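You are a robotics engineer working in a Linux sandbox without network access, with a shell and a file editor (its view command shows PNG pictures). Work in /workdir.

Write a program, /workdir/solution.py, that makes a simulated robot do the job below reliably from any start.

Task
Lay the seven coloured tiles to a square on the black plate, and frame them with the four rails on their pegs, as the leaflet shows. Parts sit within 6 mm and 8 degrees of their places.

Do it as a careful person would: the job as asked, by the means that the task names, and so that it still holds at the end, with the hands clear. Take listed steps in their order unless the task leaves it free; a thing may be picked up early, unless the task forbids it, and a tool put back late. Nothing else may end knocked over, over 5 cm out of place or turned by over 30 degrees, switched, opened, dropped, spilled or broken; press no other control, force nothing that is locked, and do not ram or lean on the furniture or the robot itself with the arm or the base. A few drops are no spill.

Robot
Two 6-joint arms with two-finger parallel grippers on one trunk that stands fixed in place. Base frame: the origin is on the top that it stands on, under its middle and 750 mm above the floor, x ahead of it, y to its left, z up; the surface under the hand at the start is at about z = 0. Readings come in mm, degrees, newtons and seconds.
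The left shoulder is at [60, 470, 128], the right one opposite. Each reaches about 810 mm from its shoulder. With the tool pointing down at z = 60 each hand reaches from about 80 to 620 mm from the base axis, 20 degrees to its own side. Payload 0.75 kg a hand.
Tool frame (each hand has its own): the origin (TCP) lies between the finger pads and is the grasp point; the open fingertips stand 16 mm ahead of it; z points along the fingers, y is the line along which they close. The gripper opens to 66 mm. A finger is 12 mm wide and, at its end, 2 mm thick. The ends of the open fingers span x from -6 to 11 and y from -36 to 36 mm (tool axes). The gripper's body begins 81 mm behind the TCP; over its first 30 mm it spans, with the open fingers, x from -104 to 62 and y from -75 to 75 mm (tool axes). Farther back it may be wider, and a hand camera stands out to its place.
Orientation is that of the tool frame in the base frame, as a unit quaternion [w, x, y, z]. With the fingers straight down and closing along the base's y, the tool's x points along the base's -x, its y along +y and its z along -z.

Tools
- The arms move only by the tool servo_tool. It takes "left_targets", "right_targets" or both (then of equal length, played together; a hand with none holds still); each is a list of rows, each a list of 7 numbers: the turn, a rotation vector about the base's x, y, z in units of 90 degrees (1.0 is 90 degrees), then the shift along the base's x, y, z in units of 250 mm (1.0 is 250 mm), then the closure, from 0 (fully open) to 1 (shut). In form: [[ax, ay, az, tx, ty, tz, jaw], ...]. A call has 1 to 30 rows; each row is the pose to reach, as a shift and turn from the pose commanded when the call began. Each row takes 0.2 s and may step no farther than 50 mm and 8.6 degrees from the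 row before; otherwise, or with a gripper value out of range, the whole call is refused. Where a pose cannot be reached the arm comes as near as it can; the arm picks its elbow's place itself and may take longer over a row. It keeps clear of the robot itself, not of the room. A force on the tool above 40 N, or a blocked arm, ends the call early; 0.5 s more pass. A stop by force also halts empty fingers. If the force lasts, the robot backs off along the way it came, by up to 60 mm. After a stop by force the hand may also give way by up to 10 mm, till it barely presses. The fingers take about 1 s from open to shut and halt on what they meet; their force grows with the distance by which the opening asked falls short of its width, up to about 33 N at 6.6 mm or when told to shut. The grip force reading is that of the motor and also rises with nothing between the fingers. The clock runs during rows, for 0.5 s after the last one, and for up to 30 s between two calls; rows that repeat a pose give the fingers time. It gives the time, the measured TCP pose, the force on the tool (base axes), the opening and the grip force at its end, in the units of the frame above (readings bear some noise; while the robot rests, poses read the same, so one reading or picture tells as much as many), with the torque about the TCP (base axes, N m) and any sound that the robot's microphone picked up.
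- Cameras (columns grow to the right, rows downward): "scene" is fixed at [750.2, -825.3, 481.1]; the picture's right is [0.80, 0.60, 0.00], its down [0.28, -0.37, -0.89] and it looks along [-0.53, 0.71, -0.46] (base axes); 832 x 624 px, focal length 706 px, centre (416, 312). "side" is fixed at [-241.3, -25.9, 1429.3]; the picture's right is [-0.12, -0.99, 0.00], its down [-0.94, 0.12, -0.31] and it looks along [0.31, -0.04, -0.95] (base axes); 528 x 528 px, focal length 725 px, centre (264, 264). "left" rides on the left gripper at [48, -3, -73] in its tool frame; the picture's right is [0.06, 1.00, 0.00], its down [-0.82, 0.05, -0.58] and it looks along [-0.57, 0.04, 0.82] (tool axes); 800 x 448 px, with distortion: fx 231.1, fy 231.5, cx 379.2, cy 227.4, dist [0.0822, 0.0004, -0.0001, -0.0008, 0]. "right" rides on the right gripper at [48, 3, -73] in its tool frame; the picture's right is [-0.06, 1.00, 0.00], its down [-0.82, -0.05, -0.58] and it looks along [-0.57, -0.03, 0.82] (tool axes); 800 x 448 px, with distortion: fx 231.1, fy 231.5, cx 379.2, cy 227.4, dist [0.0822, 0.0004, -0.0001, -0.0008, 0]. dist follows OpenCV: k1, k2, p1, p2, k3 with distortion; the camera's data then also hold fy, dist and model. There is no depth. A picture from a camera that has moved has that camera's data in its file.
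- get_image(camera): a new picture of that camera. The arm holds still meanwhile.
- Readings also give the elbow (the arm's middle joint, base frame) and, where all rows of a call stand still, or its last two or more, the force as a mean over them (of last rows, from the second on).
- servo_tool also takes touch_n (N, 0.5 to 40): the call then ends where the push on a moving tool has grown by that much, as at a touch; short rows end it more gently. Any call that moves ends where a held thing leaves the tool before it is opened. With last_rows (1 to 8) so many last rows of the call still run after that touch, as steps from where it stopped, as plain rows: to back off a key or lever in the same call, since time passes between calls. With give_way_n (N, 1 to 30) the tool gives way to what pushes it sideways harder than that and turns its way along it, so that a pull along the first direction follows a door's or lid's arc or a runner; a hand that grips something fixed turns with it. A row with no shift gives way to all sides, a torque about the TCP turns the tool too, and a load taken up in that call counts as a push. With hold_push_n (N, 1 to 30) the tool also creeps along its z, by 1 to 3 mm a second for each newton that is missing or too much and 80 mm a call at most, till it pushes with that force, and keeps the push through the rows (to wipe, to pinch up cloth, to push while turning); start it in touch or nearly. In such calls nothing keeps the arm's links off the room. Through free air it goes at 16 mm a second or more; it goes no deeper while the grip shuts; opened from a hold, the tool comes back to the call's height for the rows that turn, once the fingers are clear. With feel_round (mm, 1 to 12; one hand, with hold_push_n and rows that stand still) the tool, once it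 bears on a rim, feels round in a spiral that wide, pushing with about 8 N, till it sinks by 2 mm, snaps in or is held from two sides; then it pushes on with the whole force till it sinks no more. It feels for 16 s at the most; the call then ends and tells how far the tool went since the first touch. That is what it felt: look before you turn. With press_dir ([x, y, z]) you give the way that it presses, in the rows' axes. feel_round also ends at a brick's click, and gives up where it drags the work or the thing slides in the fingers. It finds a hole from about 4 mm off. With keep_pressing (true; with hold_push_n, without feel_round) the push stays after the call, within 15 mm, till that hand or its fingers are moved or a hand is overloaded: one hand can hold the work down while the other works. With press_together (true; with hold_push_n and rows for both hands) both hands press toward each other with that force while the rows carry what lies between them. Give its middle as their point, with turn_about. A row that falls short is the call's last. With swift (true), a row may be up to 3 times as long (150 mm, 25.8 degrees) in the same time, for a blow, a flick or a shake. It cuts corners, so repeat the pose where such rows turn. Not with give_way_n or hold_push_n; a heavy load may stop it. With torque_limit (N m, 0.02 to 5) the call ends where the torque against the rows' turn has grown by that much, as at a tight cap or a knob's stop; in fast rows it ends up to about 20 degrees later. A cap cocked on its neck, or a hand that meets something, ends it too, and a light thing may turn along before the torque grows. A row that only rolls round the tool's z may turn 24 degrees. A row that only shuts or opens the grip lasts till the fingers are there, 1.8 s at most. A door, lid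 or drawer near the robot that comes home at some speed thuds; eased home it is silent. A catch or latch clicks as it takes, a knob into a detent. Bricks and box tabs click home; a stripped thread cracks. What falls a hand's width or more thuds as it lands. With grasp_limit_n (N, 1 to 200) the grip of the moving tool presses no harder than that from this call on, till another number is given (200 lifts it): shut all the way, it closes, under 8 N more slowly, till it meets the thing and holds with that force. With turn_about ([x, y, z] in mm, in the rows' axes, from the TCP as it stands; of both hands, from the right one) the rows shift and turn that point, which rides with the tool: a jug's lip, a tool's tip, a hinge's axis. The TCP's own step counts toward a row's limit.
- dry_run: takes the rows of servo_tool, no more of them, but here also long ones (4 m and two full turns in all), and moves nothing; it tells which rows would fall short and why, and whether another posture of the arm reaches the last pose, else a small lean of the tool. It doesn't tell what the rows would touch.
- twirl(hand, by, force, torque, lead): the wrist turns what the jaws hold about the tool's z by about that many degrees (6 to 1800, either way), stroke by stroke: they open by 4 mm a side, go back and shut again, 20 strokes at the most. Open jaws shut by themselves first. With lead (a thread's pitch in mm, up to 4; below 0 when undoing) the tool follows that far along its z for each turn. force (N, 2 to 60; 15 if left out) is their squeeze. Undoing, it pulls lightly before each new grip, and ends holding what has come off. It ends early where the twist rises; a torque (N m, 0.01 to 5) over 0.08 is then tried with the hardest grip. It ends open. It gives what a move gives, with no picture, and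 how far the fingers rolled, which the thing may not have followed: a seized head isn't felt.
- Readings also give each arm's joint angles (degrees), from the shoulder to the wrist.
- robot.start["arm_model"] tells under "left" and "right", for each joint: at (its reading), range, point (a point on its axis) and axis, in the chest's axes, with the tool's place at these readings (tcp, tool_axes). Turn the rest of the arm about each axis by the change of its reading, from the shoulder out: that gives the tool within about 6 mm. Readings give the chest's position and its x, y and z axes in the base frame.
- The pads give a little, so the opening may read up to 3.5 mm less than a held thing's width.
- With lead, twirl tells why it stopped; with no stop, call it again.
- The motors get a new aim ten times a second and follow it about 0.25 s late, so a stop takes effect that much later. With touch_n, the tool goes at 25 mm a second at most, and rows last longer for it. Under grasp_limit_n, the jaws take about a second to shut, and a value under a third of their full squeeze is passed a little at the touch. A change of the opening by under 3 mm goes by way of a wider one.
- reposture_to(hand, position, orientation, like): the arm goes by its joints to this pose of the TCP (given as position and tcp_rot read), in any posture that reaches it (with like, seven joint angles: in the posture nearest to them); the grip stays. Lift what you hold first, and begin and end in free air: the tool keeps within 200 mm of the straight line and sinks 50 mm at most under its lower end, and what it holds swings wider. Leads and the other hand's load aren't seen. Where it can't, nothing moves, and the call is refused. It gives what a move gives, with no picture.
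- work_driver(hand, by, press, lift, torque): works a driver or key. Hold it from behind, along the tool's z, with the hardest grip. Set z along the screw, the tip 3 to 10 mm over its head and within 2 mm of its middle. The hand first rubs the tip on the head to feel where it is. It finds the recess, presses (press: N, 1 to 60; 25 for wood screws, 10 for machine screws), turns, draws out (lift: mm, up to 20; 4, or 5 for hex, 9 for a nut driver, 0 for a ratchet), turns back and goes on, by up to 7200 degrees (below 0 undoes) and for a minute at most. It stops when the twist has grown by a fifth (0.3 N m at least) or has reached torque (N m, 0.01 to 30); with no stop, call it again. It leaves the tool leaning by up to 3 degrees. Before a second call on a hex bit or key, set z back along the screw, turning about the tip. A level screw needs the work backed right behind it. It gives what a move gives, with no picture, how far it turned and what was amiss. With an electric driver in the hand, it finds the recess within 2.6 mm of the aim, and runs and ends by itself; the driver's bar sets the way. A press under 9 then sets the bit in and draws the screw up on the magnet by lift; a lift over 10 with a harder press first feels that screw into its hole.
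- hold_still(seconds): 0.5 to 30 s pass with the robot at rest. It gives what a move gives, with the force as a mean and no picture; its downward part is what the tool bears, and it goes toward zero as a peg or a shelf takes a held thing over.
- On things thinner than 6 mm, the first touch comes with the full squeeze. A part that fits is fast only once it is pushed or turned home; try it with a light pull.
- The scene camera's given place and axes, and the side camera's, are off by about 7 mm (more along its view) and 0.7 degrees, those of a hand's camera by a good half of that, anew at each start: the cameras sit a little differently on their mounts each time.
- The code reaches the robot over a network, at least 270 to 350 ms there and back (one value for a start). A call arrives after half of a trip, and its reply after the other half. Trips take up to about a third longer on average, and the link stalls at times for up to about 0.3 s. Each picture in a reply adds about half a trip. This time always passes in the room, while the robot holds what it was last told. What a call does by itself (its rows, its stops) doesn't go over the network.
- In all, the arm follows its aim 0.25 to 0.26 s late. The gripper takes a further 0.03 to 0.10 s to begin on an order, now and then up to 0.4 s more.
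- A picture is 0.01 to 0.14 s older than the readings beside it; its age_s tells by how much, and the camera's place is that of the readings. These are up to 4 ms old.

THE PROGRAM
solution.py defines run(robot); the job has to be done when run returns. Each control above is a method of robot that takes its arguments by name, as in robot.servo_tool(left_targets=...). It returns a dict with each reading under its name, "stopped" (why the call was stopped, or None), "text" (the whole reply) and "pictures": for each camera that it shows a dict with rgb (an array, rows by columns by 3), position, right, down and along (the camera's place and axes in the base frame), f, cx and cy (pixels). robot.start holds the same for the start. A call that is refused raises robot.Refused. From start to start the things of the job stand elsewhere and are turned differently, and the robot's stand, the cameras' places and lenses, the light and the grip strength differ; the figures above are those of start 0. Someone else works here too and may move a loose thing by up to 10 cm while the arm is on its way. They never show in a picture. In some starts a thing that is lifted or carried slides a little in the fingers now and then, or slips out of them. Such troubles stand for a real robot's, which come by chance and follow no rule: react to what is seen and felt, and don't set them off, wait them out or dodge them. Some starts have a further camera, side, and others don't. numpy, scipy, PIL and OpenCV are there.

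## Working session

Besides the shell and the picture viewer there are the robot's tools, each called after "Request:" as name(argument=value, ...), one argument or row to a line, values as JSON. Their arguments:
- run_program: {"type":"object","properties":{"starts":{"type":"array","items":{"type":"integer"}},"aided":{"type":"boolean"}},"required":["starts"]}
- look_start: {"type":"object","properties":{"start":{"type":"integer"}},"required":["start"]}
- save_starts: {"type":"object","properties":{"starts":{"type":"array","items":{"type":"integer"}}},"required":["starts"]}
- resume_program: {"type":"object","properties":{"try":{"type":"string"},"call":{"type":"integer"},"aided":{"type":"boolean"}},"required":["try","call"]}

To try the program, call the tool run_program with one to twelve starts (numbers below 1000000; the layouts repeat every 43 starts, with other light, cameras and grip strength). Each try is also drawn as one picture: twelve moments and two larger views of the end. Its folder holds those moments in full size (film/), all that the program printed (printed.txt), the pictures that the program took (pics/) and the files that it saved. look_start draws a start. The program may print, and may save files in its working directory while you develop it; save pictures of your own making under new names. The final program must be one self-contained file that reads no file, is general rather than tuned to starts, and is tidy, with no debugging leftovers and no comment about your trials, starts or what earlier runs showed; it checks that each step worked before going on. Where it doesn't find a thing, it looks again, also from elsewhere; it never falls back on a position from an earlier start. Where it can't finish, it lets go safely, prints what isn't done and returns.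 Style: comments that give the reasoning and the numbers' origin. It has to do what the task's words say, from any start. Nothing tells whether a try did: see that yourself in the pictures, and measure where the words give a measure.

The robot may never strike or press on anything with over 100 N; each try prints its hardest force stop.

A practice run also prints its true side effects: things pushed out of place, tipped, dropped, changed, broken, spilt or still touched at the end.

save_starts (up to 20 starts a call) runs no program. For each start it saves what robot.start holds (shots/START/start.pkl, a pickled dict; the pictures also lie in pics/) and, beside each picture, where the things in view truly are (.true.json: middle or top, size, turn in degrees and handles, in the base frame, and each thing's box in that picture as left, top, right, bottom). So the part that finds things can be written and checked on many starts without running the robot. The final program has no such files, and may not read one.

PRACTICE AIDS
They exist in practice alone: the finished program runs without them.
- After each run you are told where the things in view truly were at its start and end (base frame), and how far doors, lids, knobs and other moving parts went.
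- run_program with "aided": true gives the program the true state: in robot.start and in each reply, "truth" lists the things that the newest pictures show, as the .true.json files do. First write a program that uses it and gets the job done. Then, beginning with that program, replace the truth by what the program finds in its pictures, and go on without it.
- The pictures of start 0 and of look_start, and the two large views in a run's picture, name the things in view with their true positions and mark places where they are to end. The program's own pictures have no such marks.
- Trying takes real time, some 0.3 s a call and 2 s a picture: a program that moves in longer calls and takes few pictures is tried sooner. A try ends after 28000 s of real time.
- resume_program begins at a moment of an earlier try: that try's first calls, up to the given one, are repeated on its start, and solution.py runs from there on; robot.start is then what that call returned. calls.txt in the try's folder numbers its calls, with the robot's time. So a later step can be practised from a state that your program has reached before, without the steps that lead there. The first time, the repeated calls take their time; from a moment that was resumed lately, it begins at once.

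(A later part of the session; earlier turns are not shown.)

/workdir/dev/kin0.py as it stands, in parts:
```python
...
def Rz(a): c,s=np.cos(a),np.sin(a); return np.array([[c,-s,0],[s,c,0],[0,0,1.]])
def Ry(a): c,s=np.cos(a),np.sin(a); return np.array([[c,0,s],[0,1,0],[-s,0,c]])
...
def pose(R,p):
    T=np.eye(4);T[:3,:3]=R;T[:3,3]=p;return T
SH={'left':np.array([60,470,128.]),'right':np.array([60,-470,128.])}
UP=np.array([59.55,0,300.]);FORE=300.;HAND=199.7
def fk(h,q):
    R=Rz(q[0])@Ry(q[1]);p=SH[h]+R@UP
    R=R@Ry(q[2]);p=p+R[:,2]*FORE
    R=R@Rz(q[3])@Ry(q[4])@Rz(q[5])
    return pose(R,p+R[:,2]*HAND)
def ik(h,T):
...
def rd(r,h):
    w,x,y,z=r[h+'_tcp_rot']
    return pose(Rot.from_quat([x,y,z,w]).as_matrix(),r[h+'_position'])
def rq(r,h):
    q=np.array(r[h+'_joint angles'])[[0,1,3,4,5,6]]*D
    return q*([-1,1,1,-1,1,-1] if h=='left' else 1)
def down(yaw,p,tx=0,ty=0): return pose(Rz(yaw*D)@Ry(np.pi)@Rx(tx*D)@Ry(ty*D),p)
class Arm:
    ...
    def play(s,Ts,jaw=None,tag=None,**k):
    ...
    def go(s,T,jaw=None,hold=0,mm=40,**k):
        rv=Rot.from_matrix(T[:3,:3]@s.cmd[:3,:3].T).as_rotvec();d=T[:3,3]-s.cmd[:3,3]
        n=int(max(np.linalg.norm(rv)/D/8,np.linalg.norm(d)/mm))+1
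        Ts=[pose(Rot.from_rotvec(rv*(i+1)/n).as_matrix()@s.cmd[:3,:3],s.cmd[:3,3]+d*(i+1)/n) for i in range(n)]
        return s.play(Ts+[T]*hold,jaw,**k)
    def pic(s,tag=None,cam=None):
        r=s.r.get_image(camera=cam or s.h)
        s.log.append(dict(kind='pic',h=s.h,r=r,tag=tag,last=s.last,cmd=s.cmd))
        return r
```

```bash
cd /workdir; cat > dev/vis0.py <<'E'
import sys; sys.path.insert(0,'dev')
from kin0 import *
import cv2
from scipy.optimize import least_squares
np.set_printoptions(precision=2,suppress=True,linewidth=200)
inv=np.linalg.inv
def tw(x): return pose(Rot.from_rotvec(np.asarray(x[3:])*D).as_matrix(),x[:3])
def lg(T): return np.r_[T[:3,3],Rot.from_matrix(T[:3,:3]).as_rotvec()/D]
def ap(T,P): return P@T[:3,:3].T+T[:3,3]
def mount(h):
    s=1 if h=='left' else -1
    z=np.array([-0.5735,0.0345*s,0.8185]);z/=np.linalg.norm(z);x=np.array([0.06*s,0.998,0]);x-=z*(x@z);x/=np.linalg.norm(x)
    return pose(np.array([x,np.cross(z,x),z]).T,[47.5,-3*s,-72.7])
class Shot:
    def __init__(s,p):
        s.p=p;s.rgb=p['rgb'].astype(np.float32);s.k=p['dist']
        u,_,v=np.linalg.svd(np.array([p['right'],p['down'],p['along']]).T)
        s.C=pose(u@v,p['position'])
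    def px(s,P):
        z=np.maximum(P[...,2],1);x=P[...,0]/z;y=P[...,1]/z;r=x*x+y*y;k=s.k;g=1+r*(k[0]+r*k[1])
        return np.stack([s.p['f']*(x*g+2*k[2]*x*y+k[3]*(r+2*x*x))+s.p['cx'],s.p['fy']*(y*g+k[2]*(r+2*y*y)+2*k[3]*x*y)+s.p['cy']],-1)
    def at(s,uv):
        uv=uv.astype(np.float32);return cv2.remap(s.rgb,uv[...,0],uv[...,1],cv2.INTER_LINEAR,borderMode=cv2.BORDER_REPLICATE)
    def free(s,uv,gap):
        u,v=uv[...,0],uv[...,1];d=np.abs(u-382)-gap*1.12
        return (u>4)&(u<795)&(v>4)&(v<440)&((v<165+0.2*np.clip(d,0,150))|(d<-12+0.0*(v-200)))
E
cat > dev/a7.py <<'E'
from vis0 import *
import json
def plate_edges(sh,Tcp,gap,reach):
    # Tcp: plate->camera
    eye=inv(Tcp)[:3,3];P=[];N=[]
    for k in range(4):
        R=Rz(k*np.pi/2);z=0 if eye@R[:,0]>100 else 10
        t=np.arange(-94,95,5.);P.append(np.c_[100+0*t,t,z+0*t]@R.T);N.append(np.tile(R[:,0],(len(t),1)))
    P=np.vstack(P);N=np.vstack(N);Tn=np.cross([0,0,1],N)
    u=sh.px(ap(Tcp,P));t=sh.px(ap(Tcp,P+Tn*.1))-u;n=np.c_[t[:,1],-t[:,0]];n/=np.linalg.norm(n,axis=1)[:,None]+1e-9
    n*=np.sign(np.sum(n*(sh.px(ap(Tcp,P+N*.1))-u),1))[:,None]
    ok=sh.free(u,gap)&(ap(Tcp,P)[:,2]>20);P,u,n=P[ok],u[ok],n[ok]
    if not len(P): return P,u,n
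    s=np.arange(-reach-2,reach+2.1,.5);c=sh.at(u[:,None]+s[None,:,None]*n[:,None])
    y=c[...,0]*1.0+c[...,1]*.5-c[...,2]*.5
    g=(y[:,6:-2]-y[:,2:-6])*(np.abs(c[:,:-8,0]-c[:,:-8,2])<30)*(c[:,:-8,0]<130)
    j=g[:,1:-1].argmax(1)+1;i=np.arange(len(j));a,b,d=g[i,j-1],g[i,j],g[i,j+1]
    o=s[j+4]+.25*(a-d)/np.minimum(a-2*b+d,-1e-6);m=u+o[:,None]*n
    ok=(b>18)&sh.free(m,gap)&(np.abs(o)<reach)
    return P[ok],m[ok],n[ok]
def fit(sh,Tcp,T0,P,m,n,Q=None,q=None,sc=1):
    def f(x):
        T=tw(x)@Tcp;r=[np.sum((sh.px(ap(T,P))-m)*n,1)/0.5]
        if Q is not None and len(Q): r.append((sh.px(ap(T,Q))-q).ravel()/0.25)
        r.append(lg(T@inv(T0))/[20,20,20,6,6,6]);return np.concatenate(r)
    o=least_squares(f,np.zeros(6),loss='cauchy',f_scale=sc)
    return tw(o.x)@Tcp,o
def peg(sh,Tcp,Q,gap,reach):
    a=np.linspace(0,2*np.pi,12,endpoint=False);ring=sh.px(ap(Tcp,Q+3.7*np.c_[np.cos(a),np.sin(a),0*a]));c=ring.mean(0)
    if not sh.free(ring,gap).all() or ap(Tcp,Q)[2]<20: return
    r=int(np.abs(ring-c).max()+reach);x0,y0=np.maximum(np.round(c).astype(int)-r,0);w=sh.rgb[y0:y0+2*r+1,x0:x0+2*r+1]
    R=w[...,0];bg=np.percentile(R,35);top=np.percentile(R[R>bg+30],40) if (R>bg+30).sum()>4 else 0
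    if top<bg+35: return
    big=cv2.resize(R,None,fx=4,fy=4,interpolation=cv2.INTER_LINEAR)
    k,lab,st,ce=cv2.connectedComponentsWithStats((big>bg+.4*(top-bg)).astype(np.uint8))
    A=cv2.contourArea(ring.astype(np.float32))*16
    for i in range(1,k):
        if .5<st[i,4]/A<1.7 and st[i,0]>0 and st[i,1]>0 and st[i,0]+st[i,2]<big.shape[1] and st[i,1]+st[i,3]<big.shape[0]:
            return (ce[i]+.5)/4-.5+[x0,y0]-(c-sh.px(ap(Tcp,Q))),st[i,4]/A
def pegs(x): return np.array([Rz(k*np.pi/2)@[x[0],t,x[3]] for k in range(4) for t in x[1:3]])
if __name__=='__main__':
  out=[];px=[73,36,-54,21]
  for run,c in (('008_start3',(280,25)),('008_start9',(280,25)),('008_start8',(280,-25))):
    L=pickle.load(open(f'runs/{run}/log.pkl','rb'));W=pose(np.eye(3),[*c,0]);ims=[]
    for e in L:
        if e['kind']!='pic': continue
        h=e['h'];sh=Shot(e['r']['pictures'][h]);gap=e['last'][h+'_finger_gap'];T0=inv(sh.C)@W;T=T0
        for reach,sc in ((35,10),(20,5),(8,2),(3,1)):
            P,m,n=plate_edges(sh,T,gap,reach)
            if len(P)<10: break
            T,o=fit(sh,T,T0,P,m,n,sc=sc)
        else:
            for reach in (10,4):
                Q=[];q=[];ar=[]
                for Qi in pegs(px):
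                    g=peg(sh,T,Qi,gap,reach)
                    if g: Q.append(Qi);q.append(g[0]);ar.append(g[1])
                Q=np.array(Q);q=np.array(q)
                if len(Q)>1: T,o=fit(sh,T,T0,P,m,n,Q,q,sc=3);P,m,n=plate_edges(sh,T,gap,4)
            out.append(dict(run=run,h=h,sh=sh,T=T,W=W,P=P,m=m,n=n,Q=Q,q=q,e=e,ar=ar))
            im=sh.rgb.astype(np.uint8)[:,:,::-1].copy()
            for u in m: cv2.circle(im,tuple(u.astype(int)),2,(0,0,255),-1)
            for u in sh.px(ap(T,pegs(px))): cv2.circle(im,tuple(np.clip(u,-99,999).astype(int)),3,(255,0,0),-1)
            for u in q: cv2.circle(im,tuple(u.astype(int)),8,(0,255,0),1)
            ims.append(im)
    if run=='008_start3': cv2.imwrite('v/a.png',cv2.resize(np.vstack([np.hstack(ims[i:i+3]) for i in range(3,12,3)]),None,fx=.6,fy=.6,interpolation=cv2.INTER_AREA))
  for o in out: o['sh'].rgb=None
  pickle.dump(out,open('dev/pl.pkl','wb'));print(len(out),np.mean([len(o['Q']) for o in out]),np.median(sum([o['ar'] for o in out],[])))
E
python3 dev/a7.py
```

```text
168 0.023809523809523808 1.2851130428086808
```

View /workdir/v/a.png

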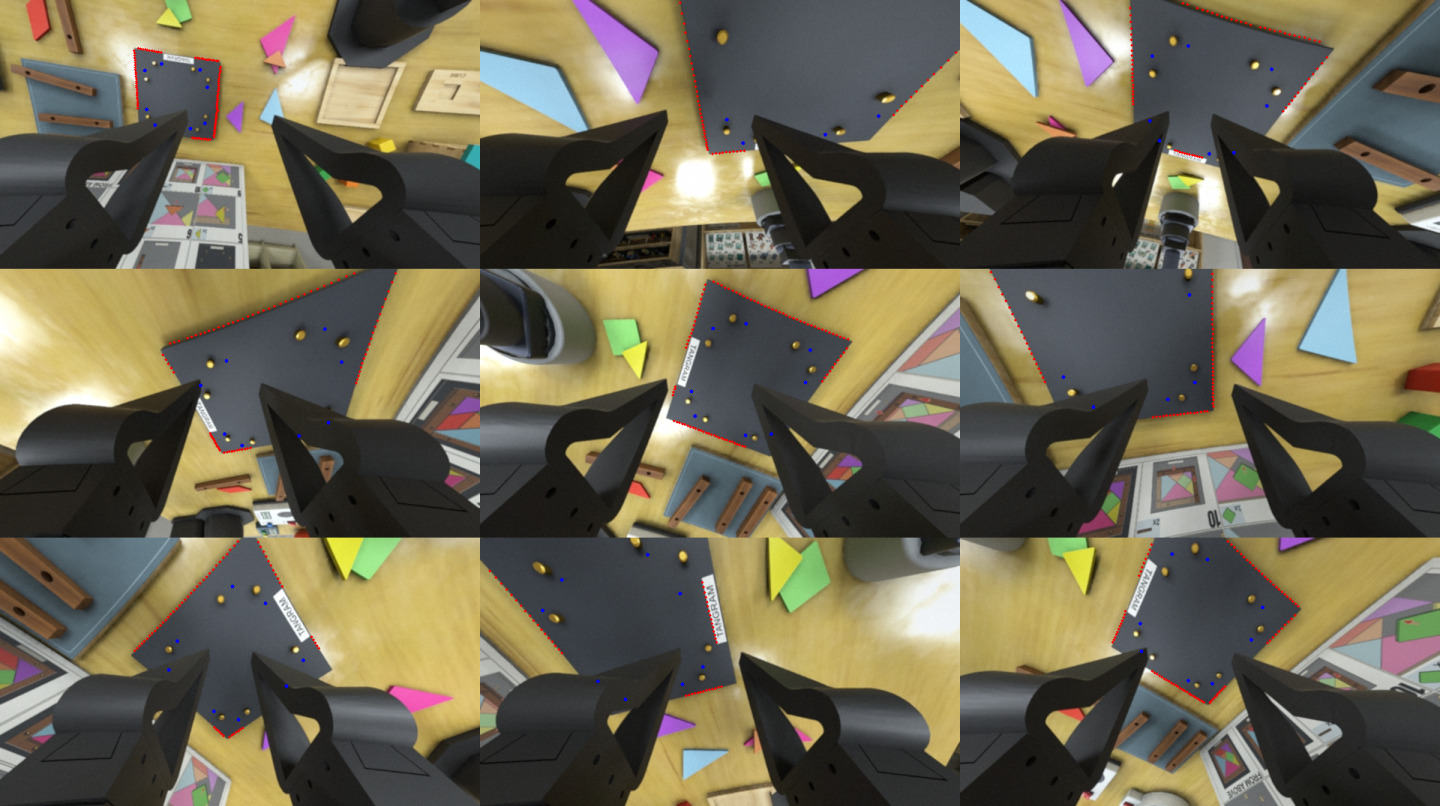

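```bash
cd /workdir; sed -i 's/px=\[73,36,-54,21\]/px=[73,54,-33,21]/; s/t=np.arange(-94,95,5.);/t=np.arange(-94,95,5.);t=t[np.abs(t)>(45 if k==2 else -1)];/' dev/a7.py; python3 dev/a7.py; cat > dev/a8.py <<'E'
from a7 import *
O=pickle.load(open('dev/pl.pkl','rb'))
O=[o for o in O if len(o['Q'])>=3 and o['e']['tag']=='plate']
P0=pegs([73,54,-33,21])
x=np.array([73,54,-33,21.])
for o in O: o['i']=[np.argmin(np.linalg.norm(P0-Q,axis=1)) for Q in o['Q']]
for it in range(6):
    # Schur-complement steps
    H=np.zeros((4,4));b=np.zeros(4);R=[];R2=[]
    for o in O:
        sh=o['sh']
        def f(y):
            T=tw(y[:6])@o['T'];return np.r_[np.sum((sh.px(ap(T,o['P']))-o['m'])*o['n'],1)/.6,(sh.px(ap(T,pegs(x+y[6:])[o['i']]))-o['q']).ravel()/.3]
        s=least_squares(lambda y:f(np.r_[y,0,0,0,0]),np.zeros(6),loss='cauchy',f_scale=2);o['T']=tw(s.x)@o['T']
        r=f(np.zeros(10));J=np.array([(f(np.eye(10)[i]*1e-3)-r)/1e-3 for i in range(10)]).T;w=1/(1+(r/2)**2)
        A=J.T@(J*w[:,None]);g=J.T@(w*r);K=A[6:,:6]@inv(A[:6,:6]);H+=A[6:,6:]-K@A[:6,6:];b+=g[6:]-K@g[:6]
        R+=list(r[:len(o['P'])]*.6);R2+=list(r[len(o['P']):]*.3);o['cov']=inv(A[:6,:6])
    x-=np.linalg.solve(H,b);print(x,np.median(np.abs(R)),np.median(np.abs(R2)),np.median(R))
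pickle.dump(O,open('dev/pl2.pkl','wb'))
for o in O[::3]:
    Ct=o['W']@inv(o['T']);M=mount(o['h']);Tt=Ct@inv(M);Tr=o['sh'].C@inv(M);Tq=rd(o['e']['last'],o['h'])
    print(o['run'][-2:],o['h'][0],len(o['Q']),Tt[:3,3]-Tq[:3,3],Rot.from_matrix(Tt[:3,:3]@Tq[:3,:3].T).as_rotvec()/D,(ik(o['h'],Tt)-ik(o['h'],Tq))/D if ik(o['h'],Tt) is not None else None)
E
cd /workdir; PYTHONPATH=dev python3 dev/a8.py
```

```text
168 2.3095238095238093 1.2757092936412937Traceback (most recent call last):
  File "/workdir/dev/a8.py", line 1, in <module>
    from a7 import *
  File "/workdir/dev/a7.py", line 1, in <module>
    from vis0 import *
  File "/workdir/dev/vis0.py", line 3, in <module>
    import cv2
ModuleNotFoundError: No module named 'cv2'
```

```bash
cd /workdir; python3 dev/a8.py
```

```text
[ 73.23  54.01 -35.04  18.87] 0.09986419734718625 1.0033182111631476 -0.013877121705555698
[ 73.32  54.05 -35.65  18.16] 0.09866475295985083 0.3410021558190124 -0.012456357014526404
[ 73.37  54.07 -35.85  17.9 ] 0.10029060966643258 0.21167008701216616 -0.0018494650045250416
[ 73.4   54.08 -35.91  17.81] 0.10084540325666481 0.19385206381785738 0.0029101613007858074
[ 73.4   54.09 -35.92  17.78] 0.10081108620502448 0.18922447968736833 0.0028788892340575302
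[ 73.41  54.09 -35.93  17.78] 0.10089502277921714 0.18728326628287562 0.0029004739175341747
t3 l 4 [-0.88  6.73  8.61] [0.48 2.72 4.21] [ 1.44 -0.57 -0.34 -3.18  2.28 -3.02]
t3 l 3 [ 3.75 -1.54  5.05] [-0.51  2.86  4.17] [ 1.49  1.34 -3.44 -2.92  2.7  -2.4 ]
t3 l 5 [6.64 4.86 5.6 ] [0.91 2.63 3.3 ] [ 1.55  4.44 -9.4  -2.27  6.76 -3.11]
t3 l 3 [ 3.43 10.07  5.54] [-0.75  2.57  4.55] [ 1.89 -1.08  0.75 -2.76  1.19 -2.3 ]
t3 r 4 [-6.14 -4.69  4.36] [4.28 4.49 2.14] [-2.25 -2.24  3.29  6.42 -1.42 -5.04]
t3 r 4 [ 3.87 -5.89  5.43] [1.85 4.89 0.28] [-3.04 -0.74  0.59  6.43  1.19 -5.61]
t9 l 3 [-2.26 -7.03  6.11] [-2.07 -0.06  1.5 ] [-0.18 -0.37 -0.65 -1.09 -0.77 -1.68]
t9 l 3 [-4.28 -4.43  8.05] [-2.2  -0.47  1.55] [-0.71 -1.38  0.65 -0.09 -1.68 -2.11]
t9 l 4 [-1.8  -5.69  4.92] [-2.51 -0.8   1.55] [-0.13 -1.63  1.72 -0.99 -2.68 -1.75]
t9 l 3 [-3.48 -5.57  6.13] [-3.12 -0.47  1.32] [-0.2  -1.94  2.19 -1.1  -3.02 -1.83]
t9 l 3 [-4.89 -4.34  7.48] [-3.06 -0.33  1.06] [-0.43 -1.79  1.69 -0.8  -2.69 -1.41]
t9 r 3 [ 2.31 -0.95  2.14] [-0.84  0.44  0.73] [-0.33  0.87 -1.98  0.16  1.99 -1.14]
t9 r 4 [ 3.64 -2.53  0.49] [-0.33  0.9   1.21] [-0.77  0.68 -1.29  0.76  1.72 -1.89]
t8 l 4 [ 1.22 -0.62 -1.27] [ 1.38 -3.16 -1.77] [-1.15  0.42 -0.72  3.43  0.26  0.77]
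t8 l 4 [ 0.8  -0.29 -2.97] [ 0.97 -1.89 -1.7 ] [-0.78  0.22 -0.03  2.22 -0.27  1.  ]
t8 l 3 [-0.34  0.04 -1.5 ] [ 1.2  -2.76 -2.88] [-1.06  0.26 -0.31  3.12  0.27  0.66]
t8 r 3 [ 4.12 -2.17  8.35] [-1.02 -0.19  0.25] [-0.24  0.53 -2.36 -0.77  2.51 -0.66]
t8 r 3 [ 4.85 -1.96  9.59] [-0.52 -0.8   0.3 ] [-0.22 -0.15 -1.57 -0.97  1.96 -0.44]
t8 r 3 [ 3.35 -3.96  7.63] [-0.78 -0.67  0.87] [-0.26 -0.75 -0.61 -1.07  1.84 -0.51]
t8 r 3 [3.65 0.18 9.61] [-0.74 -0.65  0.27] [ 0.01  0.21 -2.12 -0.94  2.27 -0.31]
t8 r 3 [ 4.96 -4.94  6.64] [-0.7  -0.16 -0.08] [-0.59  0.04 -1.33 -0.56  1.78 -0.43]
```

```bash
cd /workdir; sed -i 's/px=\[73,54,-33,21\]/px=[73.4,54.1,-35.9,17.8]/; s/Q+3.7\*/Q+4.0*/' dev/a7.py; python3 dev/a7.py; cat > dev/a9.py <<'E'
from a7 import *
O=[o for o in pickle.load(open('dev/pl.pkl','rb')) if len(o['Q'])>=2]
def torque(h,q):
    # gravity moments (kg m) about each joint from point masses on the links
    R=Rz(q[0]);ax=[np.array([0,0,1.]),R[:,1]];pt=[SH[h],SH[h]]
    R=R@Ry(q[1]);e=SH[h]+R@UP;ax.append(R[:,1]);pt.append(e);m=[(1,0.79,SH[h]+R@[20,0,200])]
    R=R@Ry(q[2]);w=e+R[:,2]*FORE;ax.append(R[:,2]);pt.append(e);m+=[(2,.32,e+R[:,2]*105),(3,.41,e+R[:,2]*250)]
    R=R@Rz(q[3]);ax.append(R[:,1]);pt.append(w);R=R@Ry(q[4]);ax.append(R[:,2]);pt.append(w);m+=[(4,.12,w+R[:,2]*46)]
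    R=R@Rz(q[5]);m+=[(5,.6,w+R@[-15,0,115])]
    return np.array([sum(k*np.cross(p-pt[j],[0,0,-9.81e-3])@ax[j] for i,k,p in m if i>=j) for j in range(6)])
for run in ('008_start3','008_start9','008_start8'):
  for h in SH:
    S=[o for o in O if o['run']==run and o['h']==h]
    for o in S:
        sh=o['sh'];T,s=fit(sh,o['T'],o['T'],o['P'],o['m'],o['n'],o['Q'],o['q'],sc=2);o['T']=T
        cov=inv(s.jac.T@s.jac)+np.diag([.3,.3,.3,.1,.1,.1])**2;o['Wt']=np.linalg.cholesky(inv(cov)).T
        o['q0']=ik(h,rd(o['e']['last'],h)); o['tq']=torque(h,o['q0']); o['qc']=ik(h,o['e']['cmd']);o['qj']=rq(o['e']['last'],h)
    def model(o,x,mode):
        q=(o['q0'] if mode!=3 else ik(h,o['sh'].C@inv(mount(h))))+x[:6]*D
        if mode>=1: q=q+x[15:21]*o['tq']*D
        if mode>=2: q=q+x[21:27]*np.tanh((o['qc']-o['q0']-np.median([p['qc']-p['q0'] for p in S],0))/D/.3)*D
        return fk(h,q)@tw(x[6:12])@mount(h)
    for mode in (0,1,2):
        def f(x):
            W=S[0]['W']@tw([x[12],x[13],x[14],0,0,0])
            return np.concatenate([o['Wt']@lg(inv(model(o,x,mode))@W@inv(o['T'])) for o in S]+[x/np.r_[[4]*6,3,3,3,.4,.4,.4,3,3,3,[.5]*3,[3]*3,[1]*6]])
        s=least_squares(f,np.zeros(27),loss='soft_l1',f_scale=2);x=s.x;W=S[0]['W']@tw([x[12],x[13],x[14],0,0,0])
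        E=[]
        for o in S:
            Tt=W@inv(o['T'])@inv(tw(x[6:12])@mount(h));Tm=model(o,x,mode)@inv(tw(x[6:12])@mount(h))
            if o['e']['tag']=='plate': E.append(np.r_[Tt[:3,3]-Tm[:3,3],Rot.from_matrix(Tt[:3,:3]@Tm[:3,:3].T).as_rotvec()/D])
        print(run[-2:],h[0],mode,len(S),'%.0f'%s.cost,'res',1.48*np.median(np.abs(E),0),'\n    off',x[:6],'mnt',x[6:12],'pl',x[12:15],*(('\n    c',x[15:21],'b',x[21:]) if mode==2 else ()))
E
python3 dev/a9.py
```

```text
168 3.6666666666666665 1.1341380559934358
t3 l 0 28 145 res [0.76 0.48 0.85 0.18 0.24 0.12] 
    off [ 1.04 -0.04 -0.01 -2.97  1.05 -3.1 ] mnt [ 6.23 -1.76 -6.74  0.34  0.17 -0.03] pl [-3.71 -1.36  1.51]
t3 l 1 28 140 res [0.84 0.46 0.63 0.14 0.19 0.12] 
    off [ 1.01 -0.24  0.86 -2.97  1.13 -3.14] mnt [ 6.35 -1.78 -7.68  0.32  0.21 -0.03] pl [-3.97 -1.22  3.08]
t3 l 2 28 134 res [0.79 0.48 0.64 0.15 0.23 0.09] 
    off [ 1.04 -0.31  0.58 -2.96  1.14 -3.11] mnt [ 6.23 -1.94 -7.52  0.37  0.17 -0.03] pl [-3.85 -0.99  3.01] 
    c [-0.    0.02 -0.17 -0.36  0.14  0.56] b [ 0.02 -0.01  0.03  0.08  0.07  0.05]
t3 r 0 21 1208 res [0.9  0.56 0.43 0.23 0.33 0.19] 
    off [-2.15 -0.25  0.28  6.29  0.58 -4.75] mnt [-0.62 -2.84 -4.    0.1   0.15 -0.04] pl [-1.51  4.37  1.87]
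t3 r 1 21 1208 res [0.88 0.64 0.43 0.21 0.31 0.19] 
    off [-2.2  -0.39  0.39  6.28  0.63 -4.79] mnt [-0.62 -2.88 -4.15  0.1   0.15 -0.04] pl [-1.2   4.08  2.38]
t3 r 2 21 1199 res [1.26 0.63 0.51 0.22 0.32 0.21] 
    off [-2.1  -0.3  -0.08  6.27  0.63 -4.69] mnt [-0.94 -2.77 -4.9   0.1   0.13 -0.04] pl [-1.63  4.64  3.  ] 
    c [-0.    0.01  0.09 -0.51  0.29 -0.23] b [-0.05  0.    0.05  0.09  0.   -0.04]
t9 l 0 27 203 res [0.68 0.47 1.04 0.2  0.39 0.18] 
    off [-0.18 -0.37  0.09 -0.49 -2.12 -1.57] mnt [ 0.5   0.57 -6.03  0.21 -0.39 -0.02] pl [ 4.03 -2.12  2.12]
t9 l 1 27 201 res [0.62 0.47 0.98 0.19 0.38 0.17] 
    off [-0.19 -0.44  0.11 -0.49 -2.08 -1.59] mnt [ 0.53  0.55 -6.33  0.22 -0.38 -0.02] pl [ 3.89 -2.11  2.67]
t9 l 2 27 193 res [0.61 0.63 1.02 0.18 0.39 0.16] 
    off [-0.22 -0.46 -0.58 -0.49 -2.1  -1.62] mnt [ 0.52  0.46 -7.22  0.24 -0.36 -0.02] pl [ 3.6  -2.14  3.47] 
    c [ 0.    0.01  0.21 -0.45 -0.02  2.35] b [-0.   -0.01  0.07  0.01  0.09 -0.03]
t9 r 0 26 152 res [0.75 0.51 0.78 0.25 0.37 0.13] 
    off [ 0.2  -0.13 -0.09  0.14  0.91 -0.68] mnt [ 0.36 -2.32 -3.48 -0.52 -0.05 -0.01] pl [-4.84  0.78  3.1 ]
t9 r 1 26 149 res [0.96 0.51 0.69 0.21 0.34 0.13] 
    off [ 0.19 -0.06 -0.49  0.16  0.91 -0.69] mnt [ 0.42 -2.36 -4.09 -0.5  -0.02 -0.01] pl [-4.68  0.95  3.5 ]
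t9 r 2 26 145 res [0.89 0.44 0.91 0.28 0.34 0.11] 
    off [ 0.2  -0.11 -0.46  0.14  0.89 -0.67] mnt [ 0.06 -2.08 -4.22 -0.56 -0.08 -0.01] pl [-4.82  0.91  3.37] 
    c [ 0.    0.    0.11 -0.3  -0.15  0.14] b [-0.02 -0.    0.03  0.07  0.12  0.04]
t8 l 0 27 86 res [0.43 0.29 0.55 0.11 0.12 0.11] 
    off [-0.98  0.2   0.05  2.86 -0.05  1.01] mnt [-0.43  0.58 -2.97  0.22 -0.5   0.01] pl [-0.58  1.92  1.63]
t8 l 1 27 84 res [0.39 0.29 0.55 0.09 0.12 0.11] 
    off [-0.98  0.18  0.44  2.87 -0.03  1.02] mnt [-0.33  0.56 -3.73  0.22 -0.49  0.01] pl [-0.53  1.89  2.47]
t8 l 2 27 81 res [0.37 0.34 0.43 0.11 0.13 0.09] 
    off [-0.97  0.16 -0.08  2.88 -0.07  1.02] mnt [-0.26  0.67 -3.61  0.18 -0.45  0.01] pl [-0.41  1.95  2.13] 
    c [ 0.    0.01  0.03 -0.5  -0.36 -0.77] b [ 0.   -0.01  0.03 -0.03 -0.01  0.01]
t8 r 0 26 133 res [0.64 0.3  0.97 0.17 0.25 0.15] 
    off [ 0.63  0.14 -0.44 -1.2   0.75  0.5 ] mnt [ 2.49 -3.36 -9.17 -0.22 -0.06  0.  ] pl [-2.95 -0.67  1.98]
t8 r 1 26 133 res [0.62 0.3  0.98 0.15 0.25 0.15] 
    off [ 0.64  0.16 -0.67 -1.2   0.75  0.51] mnt [ 2.46 -3.38 -8.8  -0.23 -0.07  0.  ] pl [-2.97 -0.64  1.49]
t8 r 2 26 126 res [0.74 0.38 0.79 0.2  0.23 0.12] 
    off [ 0.62  0.19 -0.51 -1.19  0.8   0.5 ] mnt [ 2.31 -3.34 -9.03 -0.25 -0.16  0.  ] pl [-3.07 -0.78  1.91] 
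    c [-0.   -0.01  0.02  0.2   0.22  0.15] b [0.04 0.05 0.04 0.07 0.09 0.08]
```

```bash
cd /workdir; cat > dev/a10.py <<'E'
from a7 import *
# how the given camera pose relates to the tool reading
for run in ('008_start3','008_start9'):
  L=[e for e in pickle.load(open(f'runs/{run}/log.pkl','rb')) if e['kind']=='pic']
  for h in SH:
    S=[e for e in L if e['h']==h];A=[];b=[]
    for e in S:
        T=rd(e['last'],h);C=Shot(e['r']['pictures'][h]).C
        A.append(np.c_[T[:3,:3],np.eye(3)]);b.append(C[:3,3]-T[:3,3])
    A=np.vstack(A);b=np.concatenate(b);x=np.linalg.lstsq(A,b,rcond=None)[0];print(run,h,x,(A@x-b).reshape(-1,3).std(0))
    r=(A@x-b).reshape(-1,3)
    if h=='left' and run=='008_start3':
        for e,ri in list(zip(S,r))[::3]: print(rd(e['last'],h)[:3,3],ri,e['r']['pictures'][h]['age_s'])
O=[o for o in pickle.load(open('dev/pl.pkl','rb')) if len(o['Q'])>=3]
for th in (6,8,10,12,14):
    c=0;n=0
    for o in O:
        P=o['P'].copy()
        if not (P[:,2]==0).any(): continue
        P[P[:,2]==0,2]=10-th;T,s=fit(o['sh'],o['T'],o['T'],P,o['m'],o['n'],o['Q'],o['q'],sc=2);c+=s.cost;n+=1
    print(th,c,n)
E
python3 dev/a10.py
```

```text
008_start3 left [ 46.92  -2.77 -71.48   0.49  -0.01   0.47] [0.4  0.4  0.35]
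[277.5 331.9 294.8] [-0.05  0.92 -0.63] 0.037
[300.1 151.7 290.2] [ 0.07  0.71 -0.64] 0.034
[314.4  37.  116.3] [-0.03  0.13 -0.3 ] 0.028
[333.2  78.9 106.4] [ 0.15  0.08 -0.11] 0.037
[279.7  12.9 145.2] [-0.62 -0.19 -0.34] 0.025
[235.1 -21.9 129.1] [-0.92 -0.28  0.1 ] 0.022
[316.  101.1 122.1] [ 0.3  -0.02  0.34] 0.041
[213.4  65.6  92.8] [ 0.09 -0.5   0.58] 0.037
[298.3  -3.3  86.7] [ 0.5  -0.1   0.13] 0.023
[334.6  85.  133.8] [ 0.05 -0.61 -0.05] 0.025
008_start3 right [ 47.8    2.97 -72.94   1.56   0.43  -0.24] [0.19 0.27 0.3 ]
008_start9 left [ 47.66  -2.95 -72.82  -0.19  -0.27   0.13] [0.26 0.3  0.34]
008_start9 right [ 47.79   3.   -73.19   0.03  -1.13  -0.34] [0.23 0.32 0.49]
6 595.9635514083178 46
8 491.88718152891175 46
10 452.24956898300786 46
12 530.9504016363771 46
14 646.5872852043931 46
```

```bash
cd /workdir; cat > dev/a11.py <<'E'
from a7 import *
O=[o for o in pickle.load(open('dev/pl.pkl','rb')) if len(o['Q'])>=3]
for run in ('008_start3','008_start9','008_start8'):
  for h in SH:
    S=[o for o in O if o['run']==run and o['h']==h]
    for o in S:
        sh=o['sh'];T,s=fit(sh,o['T'],o['T'],o['P'],o['m'],o['n'],o['Q'],o['q'],sc=2);o['T']=T
        cov=inv(s.jac.T@s.jac)+np.diag([.2,.2,.2,.05,.05,.05])**2;o['Wt']=np.linalg.cholesky(inv(cov)).T
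        o['qs']=[ik(h,rd(o['e']['last'],h)),rq(o['e']['last'],h),ik(h,o['sh'].C@inv(mount(h)))]
    for mode in (0,1,2):
        def model(o,x): return fk(h,o['qs'][mode]+x[:6]*D)@tw(x[6:12])@mount(h)
        def f(x):
            W=S[0]['W']@tw([x[12],x[13],x[14],0,0,0])
            return np.concatenate([o['Wt']@lg(inv(model(o,x))@W@inv(o['T'])) for o in S]+[x/np.r_[[4]*6,5,5,5,.4,.4,.4,3,3,.1]])
        s=least_squares(f,np.zeros(15),loss='cauchy',f_scale=3);x=s.x;W=S[0]['W']@tw([x[12],x[13],x[14],0,0,0])
        E=[]
        for o in S:
            Tt=W@inv(o['T'])@inv(tw(x[6:12])@mount(h));Tm=model(o,x)@inv(tw(x[6:12])@mount(h))
            if o['e']['tag']=='plate': E.append(np.r_[Tt[:3,3]-Tm[:3,3],Rot.from_matrix(Tt[:3,:3]@Tm[:3,:3].T).as_rotvec()/D])
        print(run[-2:],h[0],mode,len(S),'%.0f'%s.cost,1.48*np.median(np.abs(E),0),'off',x[:6],'mnt',x[6:9],'pl',x[12:14])
E
python3 dev/a11.py
```

```text
t3 l 0 25 181 [0.93 0.4  0.64 0.18 0.24 0.14] off [ 0.95  0.04  0.08 -2.94  0.9  -3.18] mnt [ 6.33 -1.71 -6.3 ] pl [-4.1  -1.71]
t3 l 1 25 196 [0.71 0.55 0.72 0.15 0.21 0.14] off [ 0.96  0.04  0.09 -2.95  0.89 -3.21] mnt [ 6.17 -1.86 -6.27] pl [-4.2  -1.74]
t3 l 2 25 102 [0.74 0.48 0.49 0.11 0.18 0.07] off [ 1.03  0.18 -0.1  -2.95  0.89 -3.11] mnt [ 6.83 -2.04 -7.46] pl [-2.96 -1.97]
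t3 r 0 15 120 [0.81 0.43 0.41 0.16 0.18 0.12] off [-2.14 -0.18  0.35  6.33  0.45 -4.76] mnt [-0.48 -3.08 -3.16] pl [-1.63  4.62]
t3 r 1 15 120 [0.8  0.38 0.53 0.22 0.2  0.13] off [-2.08 -0.02  0.19  6.36  0.49 -4.69] mnt [-0.73 -3.21 -3.62] pl [-1.73  5.37]
t3 r 2 15 114 [0.55 0.35 0.27 0.23 0.22 0.14] off [-2.17  0.09  0.1   6.25  0.51 -4.74] mnt [-0.81 -3.1  -4.13] pl [0.78 5.59]
t9 l 0 26 234 [1.07 0.74 1.05 0.23 0.51 0.15] off [-0.11 -0.33  0.24 -0.4  -2.29 -1.51] mnt [ 0.54  0.52 -5.01] pl [ 5.11 -1.41]
t9 l 1 26 238 [1.02 0.52 0.92 0.27 0.47 0.11] off [-0.12 -0.33  0.19 -0.41 -2.25 -1.57] mnt [ 0.51  0.65 -4.8 ] pl [ 5.02 -1.6 ]
t9 l 2 26 235 [1.17 0.68 0.8  0.26 0.55 0.13] off [-0.02 -0.13  0.06 -0.43 -2.3  -1.37] mnt [ 0.39  0.48 -5.61] pl [ 6.   -1.86]
t9 r 0 20 157 [0.78 0.74 0.59 0.21 0.34 0.09] off [ 0.2  -0.17  0.15  0.07  0.68 -0.66] mnt [ 0.39 -2.49 -1.25] pl [-4.4   0.55]
t9 r 1 20 187 [0.87 0.83 0.69 0.19 0.37 0.1 ] off [ 0.33 -0.17  0.13  0.07  0.71 -0.5 ] mnt [ 0.56 -2.5  -0.96] pl [-5.43  0.86]
t9 r 2 20 132 [0.61 0.73 0.47 0.13 0.32 0.08] off [ 0.14 -0.02 -0.03  0.12  0.89 -0.63] mnt [ 0.19 -2.62 -1.51] pl [-3.9 -0.8]
t8 l 0 23 93 [0.27 0.28 0.4  0.1  0.11 0.07] off [-1.01  0.21  0.19  2.89 -0.21  0.98] mnt [-0.5   0.46 -2.29] pl [-0.69  1.91]
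t8 l 1 23 120 [0.35 0.46 0.44 0.15 0.13 0.07] off [-1.1   0.13  0.22  2.86 -0.19  0.87] mnt [-0.64  0.47 -1.86] pl [-1.54  1.7 ]
t8 l 2 23 44 [0.26 0.28 0.25 0.11 0.16 0.05] off [-0.98  0.31 -0.01  2.88 -0.15  0.98] mnt [-0.57  0.41 -2.  ] pl [-0.6  1.4]
t8 r 0 23 161 [0.52 0.44 0.84 0.17 0.25 0.16] off [ 0.71  0.18 -0.29 -1.25  0.6   0.59] mnt [ 2.7  -3.35 -8.33] pl [-3.35 -0.84]
t8 r 1 23 180 [0.8  0.57 0.86 0.2  0.27 0.11] off [ 0.69  0.14 -0.24 -1.24  0.54  0.6 ] mnt [ 2.48 -3.27 -8.33] pl [-3.31 -0.87]
t8 r 2 23 109 [0.53 0.35 0.4  0.16 0.29 0.08] off [ 0.55  0.39 -0.51 -1.29  0.64  0.44] mnt [ 2.31 -3.09 -9.19] pl [-2.49 -1.98]
```

```bash
cd /workdir; cat > dev/a12.py <<'E'
from a7 import *
import copy
O=[o for o in pickle.load(open('dev/pl.pkl','rb')) if len(o['Q'])>=3]
for run in ('008_start3','008_start9','008_start8'):
  for h in SH:
    S=[o for o in O if o['run']==run and o['h']==h]
    x=np.zeros(6)
    def px(o,P,x):
        sh=o['sh'];p0=sh.p;k0=sh.k
        sh.p=dict(f=p0['f']+x[0],fy=p0['fy']+x[0]+x[5],cx=p0['cx']+x[1],cy=p0['cy']+x[2]);sh.k=k0+[x[3]/100,0,0,0,0];u=sh.px(P);sh.p=p0;sh.k=k0;return u
    for it in range(4):
        H=np.diag([.1,.1,.1,.1,.1,.1]);b=H@x;c=0
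        for o in S:
            def f(y):
                T=tw(y[:6])@o['T'];z=x+y[6:];return np.r_[np.sum((px(o,ap(T,o['P']),z)-o['m'])*o['n'],1)/.3,(px(o,ap(T,o['Q']+[0,0,z[4]]),z)-o['q']).ravel()/.3]
            s=least_squares(lambda y:f(np.r_[y,np.zeros(6)]),np.zeros(6),loss='cauchy',f_scale=2);o['T']=tw(s.x)@o['T'];c+=s.cost
            r=f(np.zeros(12));J=np.array([(f(np.eye(12)[i]*1e-3)-r)/1e-3 for i in range(12)]).T;w=1/(1+(r/2)**2)
            A=J.T@(J*w[:,None]);g=J.T@(w*r);K=A[6:,:6]@inv(A[:6,:6]);H+=A[6:,6:]-K@A[:6,6:];b+=g[6:]-K@g[:6]
        x-=np.linalg.solve(H,b)
        if it==0: c0=c
    print(run,h,x,np.sqrt(np.diag(inv(H))),int(c0),int(c))
E
python3 dev/a12.py
```

```text
008_start3 left [-0.32 -0.31  0.77 -0.19  0.09 -0.62] [0.99 0.1  1.12 0.09 0.06 0.48] 474 463
008_start3 right [-1.03 -0.73  0.46 -0.17 -0.01 -1.79] [0.8  0.13 1.15 0.11 0.06 0.76] 239 216
008_start9 left [-1.45 -0.16 -0.26 -0.24 -0.25 -0.37] [1.05 0.09 1.24 0.1  0.06 0.58] 451 438
008_start9 right [-2.09 -0.57 -1.39 -0.19 -0.3   0.26] [0.74 0.11 0.84 0.1  0.06 0.44] 283 260
008_start8 left [-2.47 -0.16 -0.41 -0.21 -0.27 -0.58] [0.96 0.12 0.96 0.09 0.05 0.41] 193 168
008_start8 right [-2.64 -0.26 -1.34 -0.29 -0.14 -0.11] [0.75 0.11 0.84 0.09 0.05 0.38] 247 232
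```

```bash
cd /workdir; cat > dev/e3.py <<'E'
def run(robot):
    log=[]
    rng=np.random.default_rng(1)
    A={h:Arm(robot,h,log) for h in SH}
    sg={'left':1,'right':-1}
    for h in A:
        T=A[h].cmd.copy();T[2,3]=260;A[h].go(T)
        A[h].go(down(0,[280,400*sg[h],260]))
    def sh(T,d): T=T.copy();T[:3,3]+=d;return T
    for h,a in A.items():
        for x,y,yaw in [(230,200,-20),(200,260,-50),(260,230,-90)]:
            for jaw in (0,.45,.73,.92):
                a.go(down(yaw*sg[h],[x,y*sg[h],130],0,25),jaw=jaw,hold=2);a.pic('finger')
        T0=down(-50*sg[h],[320,(20 if h=='left' else 90)*sg[h],80]);q0=ik(h,T0)
        a.go(T0,jaw=0)
        for i in range(6):
            a.go(sh(T0,np.r_[rng.uniform(-8,8,2),15]),tag='up');a.go(T0,mm=5.1,tag='rep')
        amp=np.array([.6,1.5,1.2,1,1.2,1])*D
        for i in range(6):
            a.go(sh(T0,rng.uniform(-10,10,3)),tag='up')
            a.play([fk(h,q0+amp*k) for k in (1,1,-.75,-.75,.5,.5,-.3,-.3,.15,0)],tag='dither')
        for i in range(6):
            a.go(sh(T0,rng.uniform(-10,10,3)),tag='up')
            a.play([fk(h,q0+amp*k) for k in (2,2,1.5,1,.5,0)],tag='oneside')
        a.go(sh(T0,[0,0,20]));a.go(T0,mm=5.1,tag='z')
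        for i in range(1,13): a.go(sh(T0,[0,0,-1.0*i]),tag='z')
        for i in range(1,13): a.go(sh(T0,[1.0*i,0,-12]),tag='x')
        for i in range(1,13): a.go(sh(T0,[12,-sg[h]*i,-12]),tag='y')
        a.go(down(0,[280,400*sg[h],260]))
    pickle.dump(log,open('log.pkl','wb'))
E
cat dev/kin0.py dev/e3.py > solution.py
```

```text
(no output)
```

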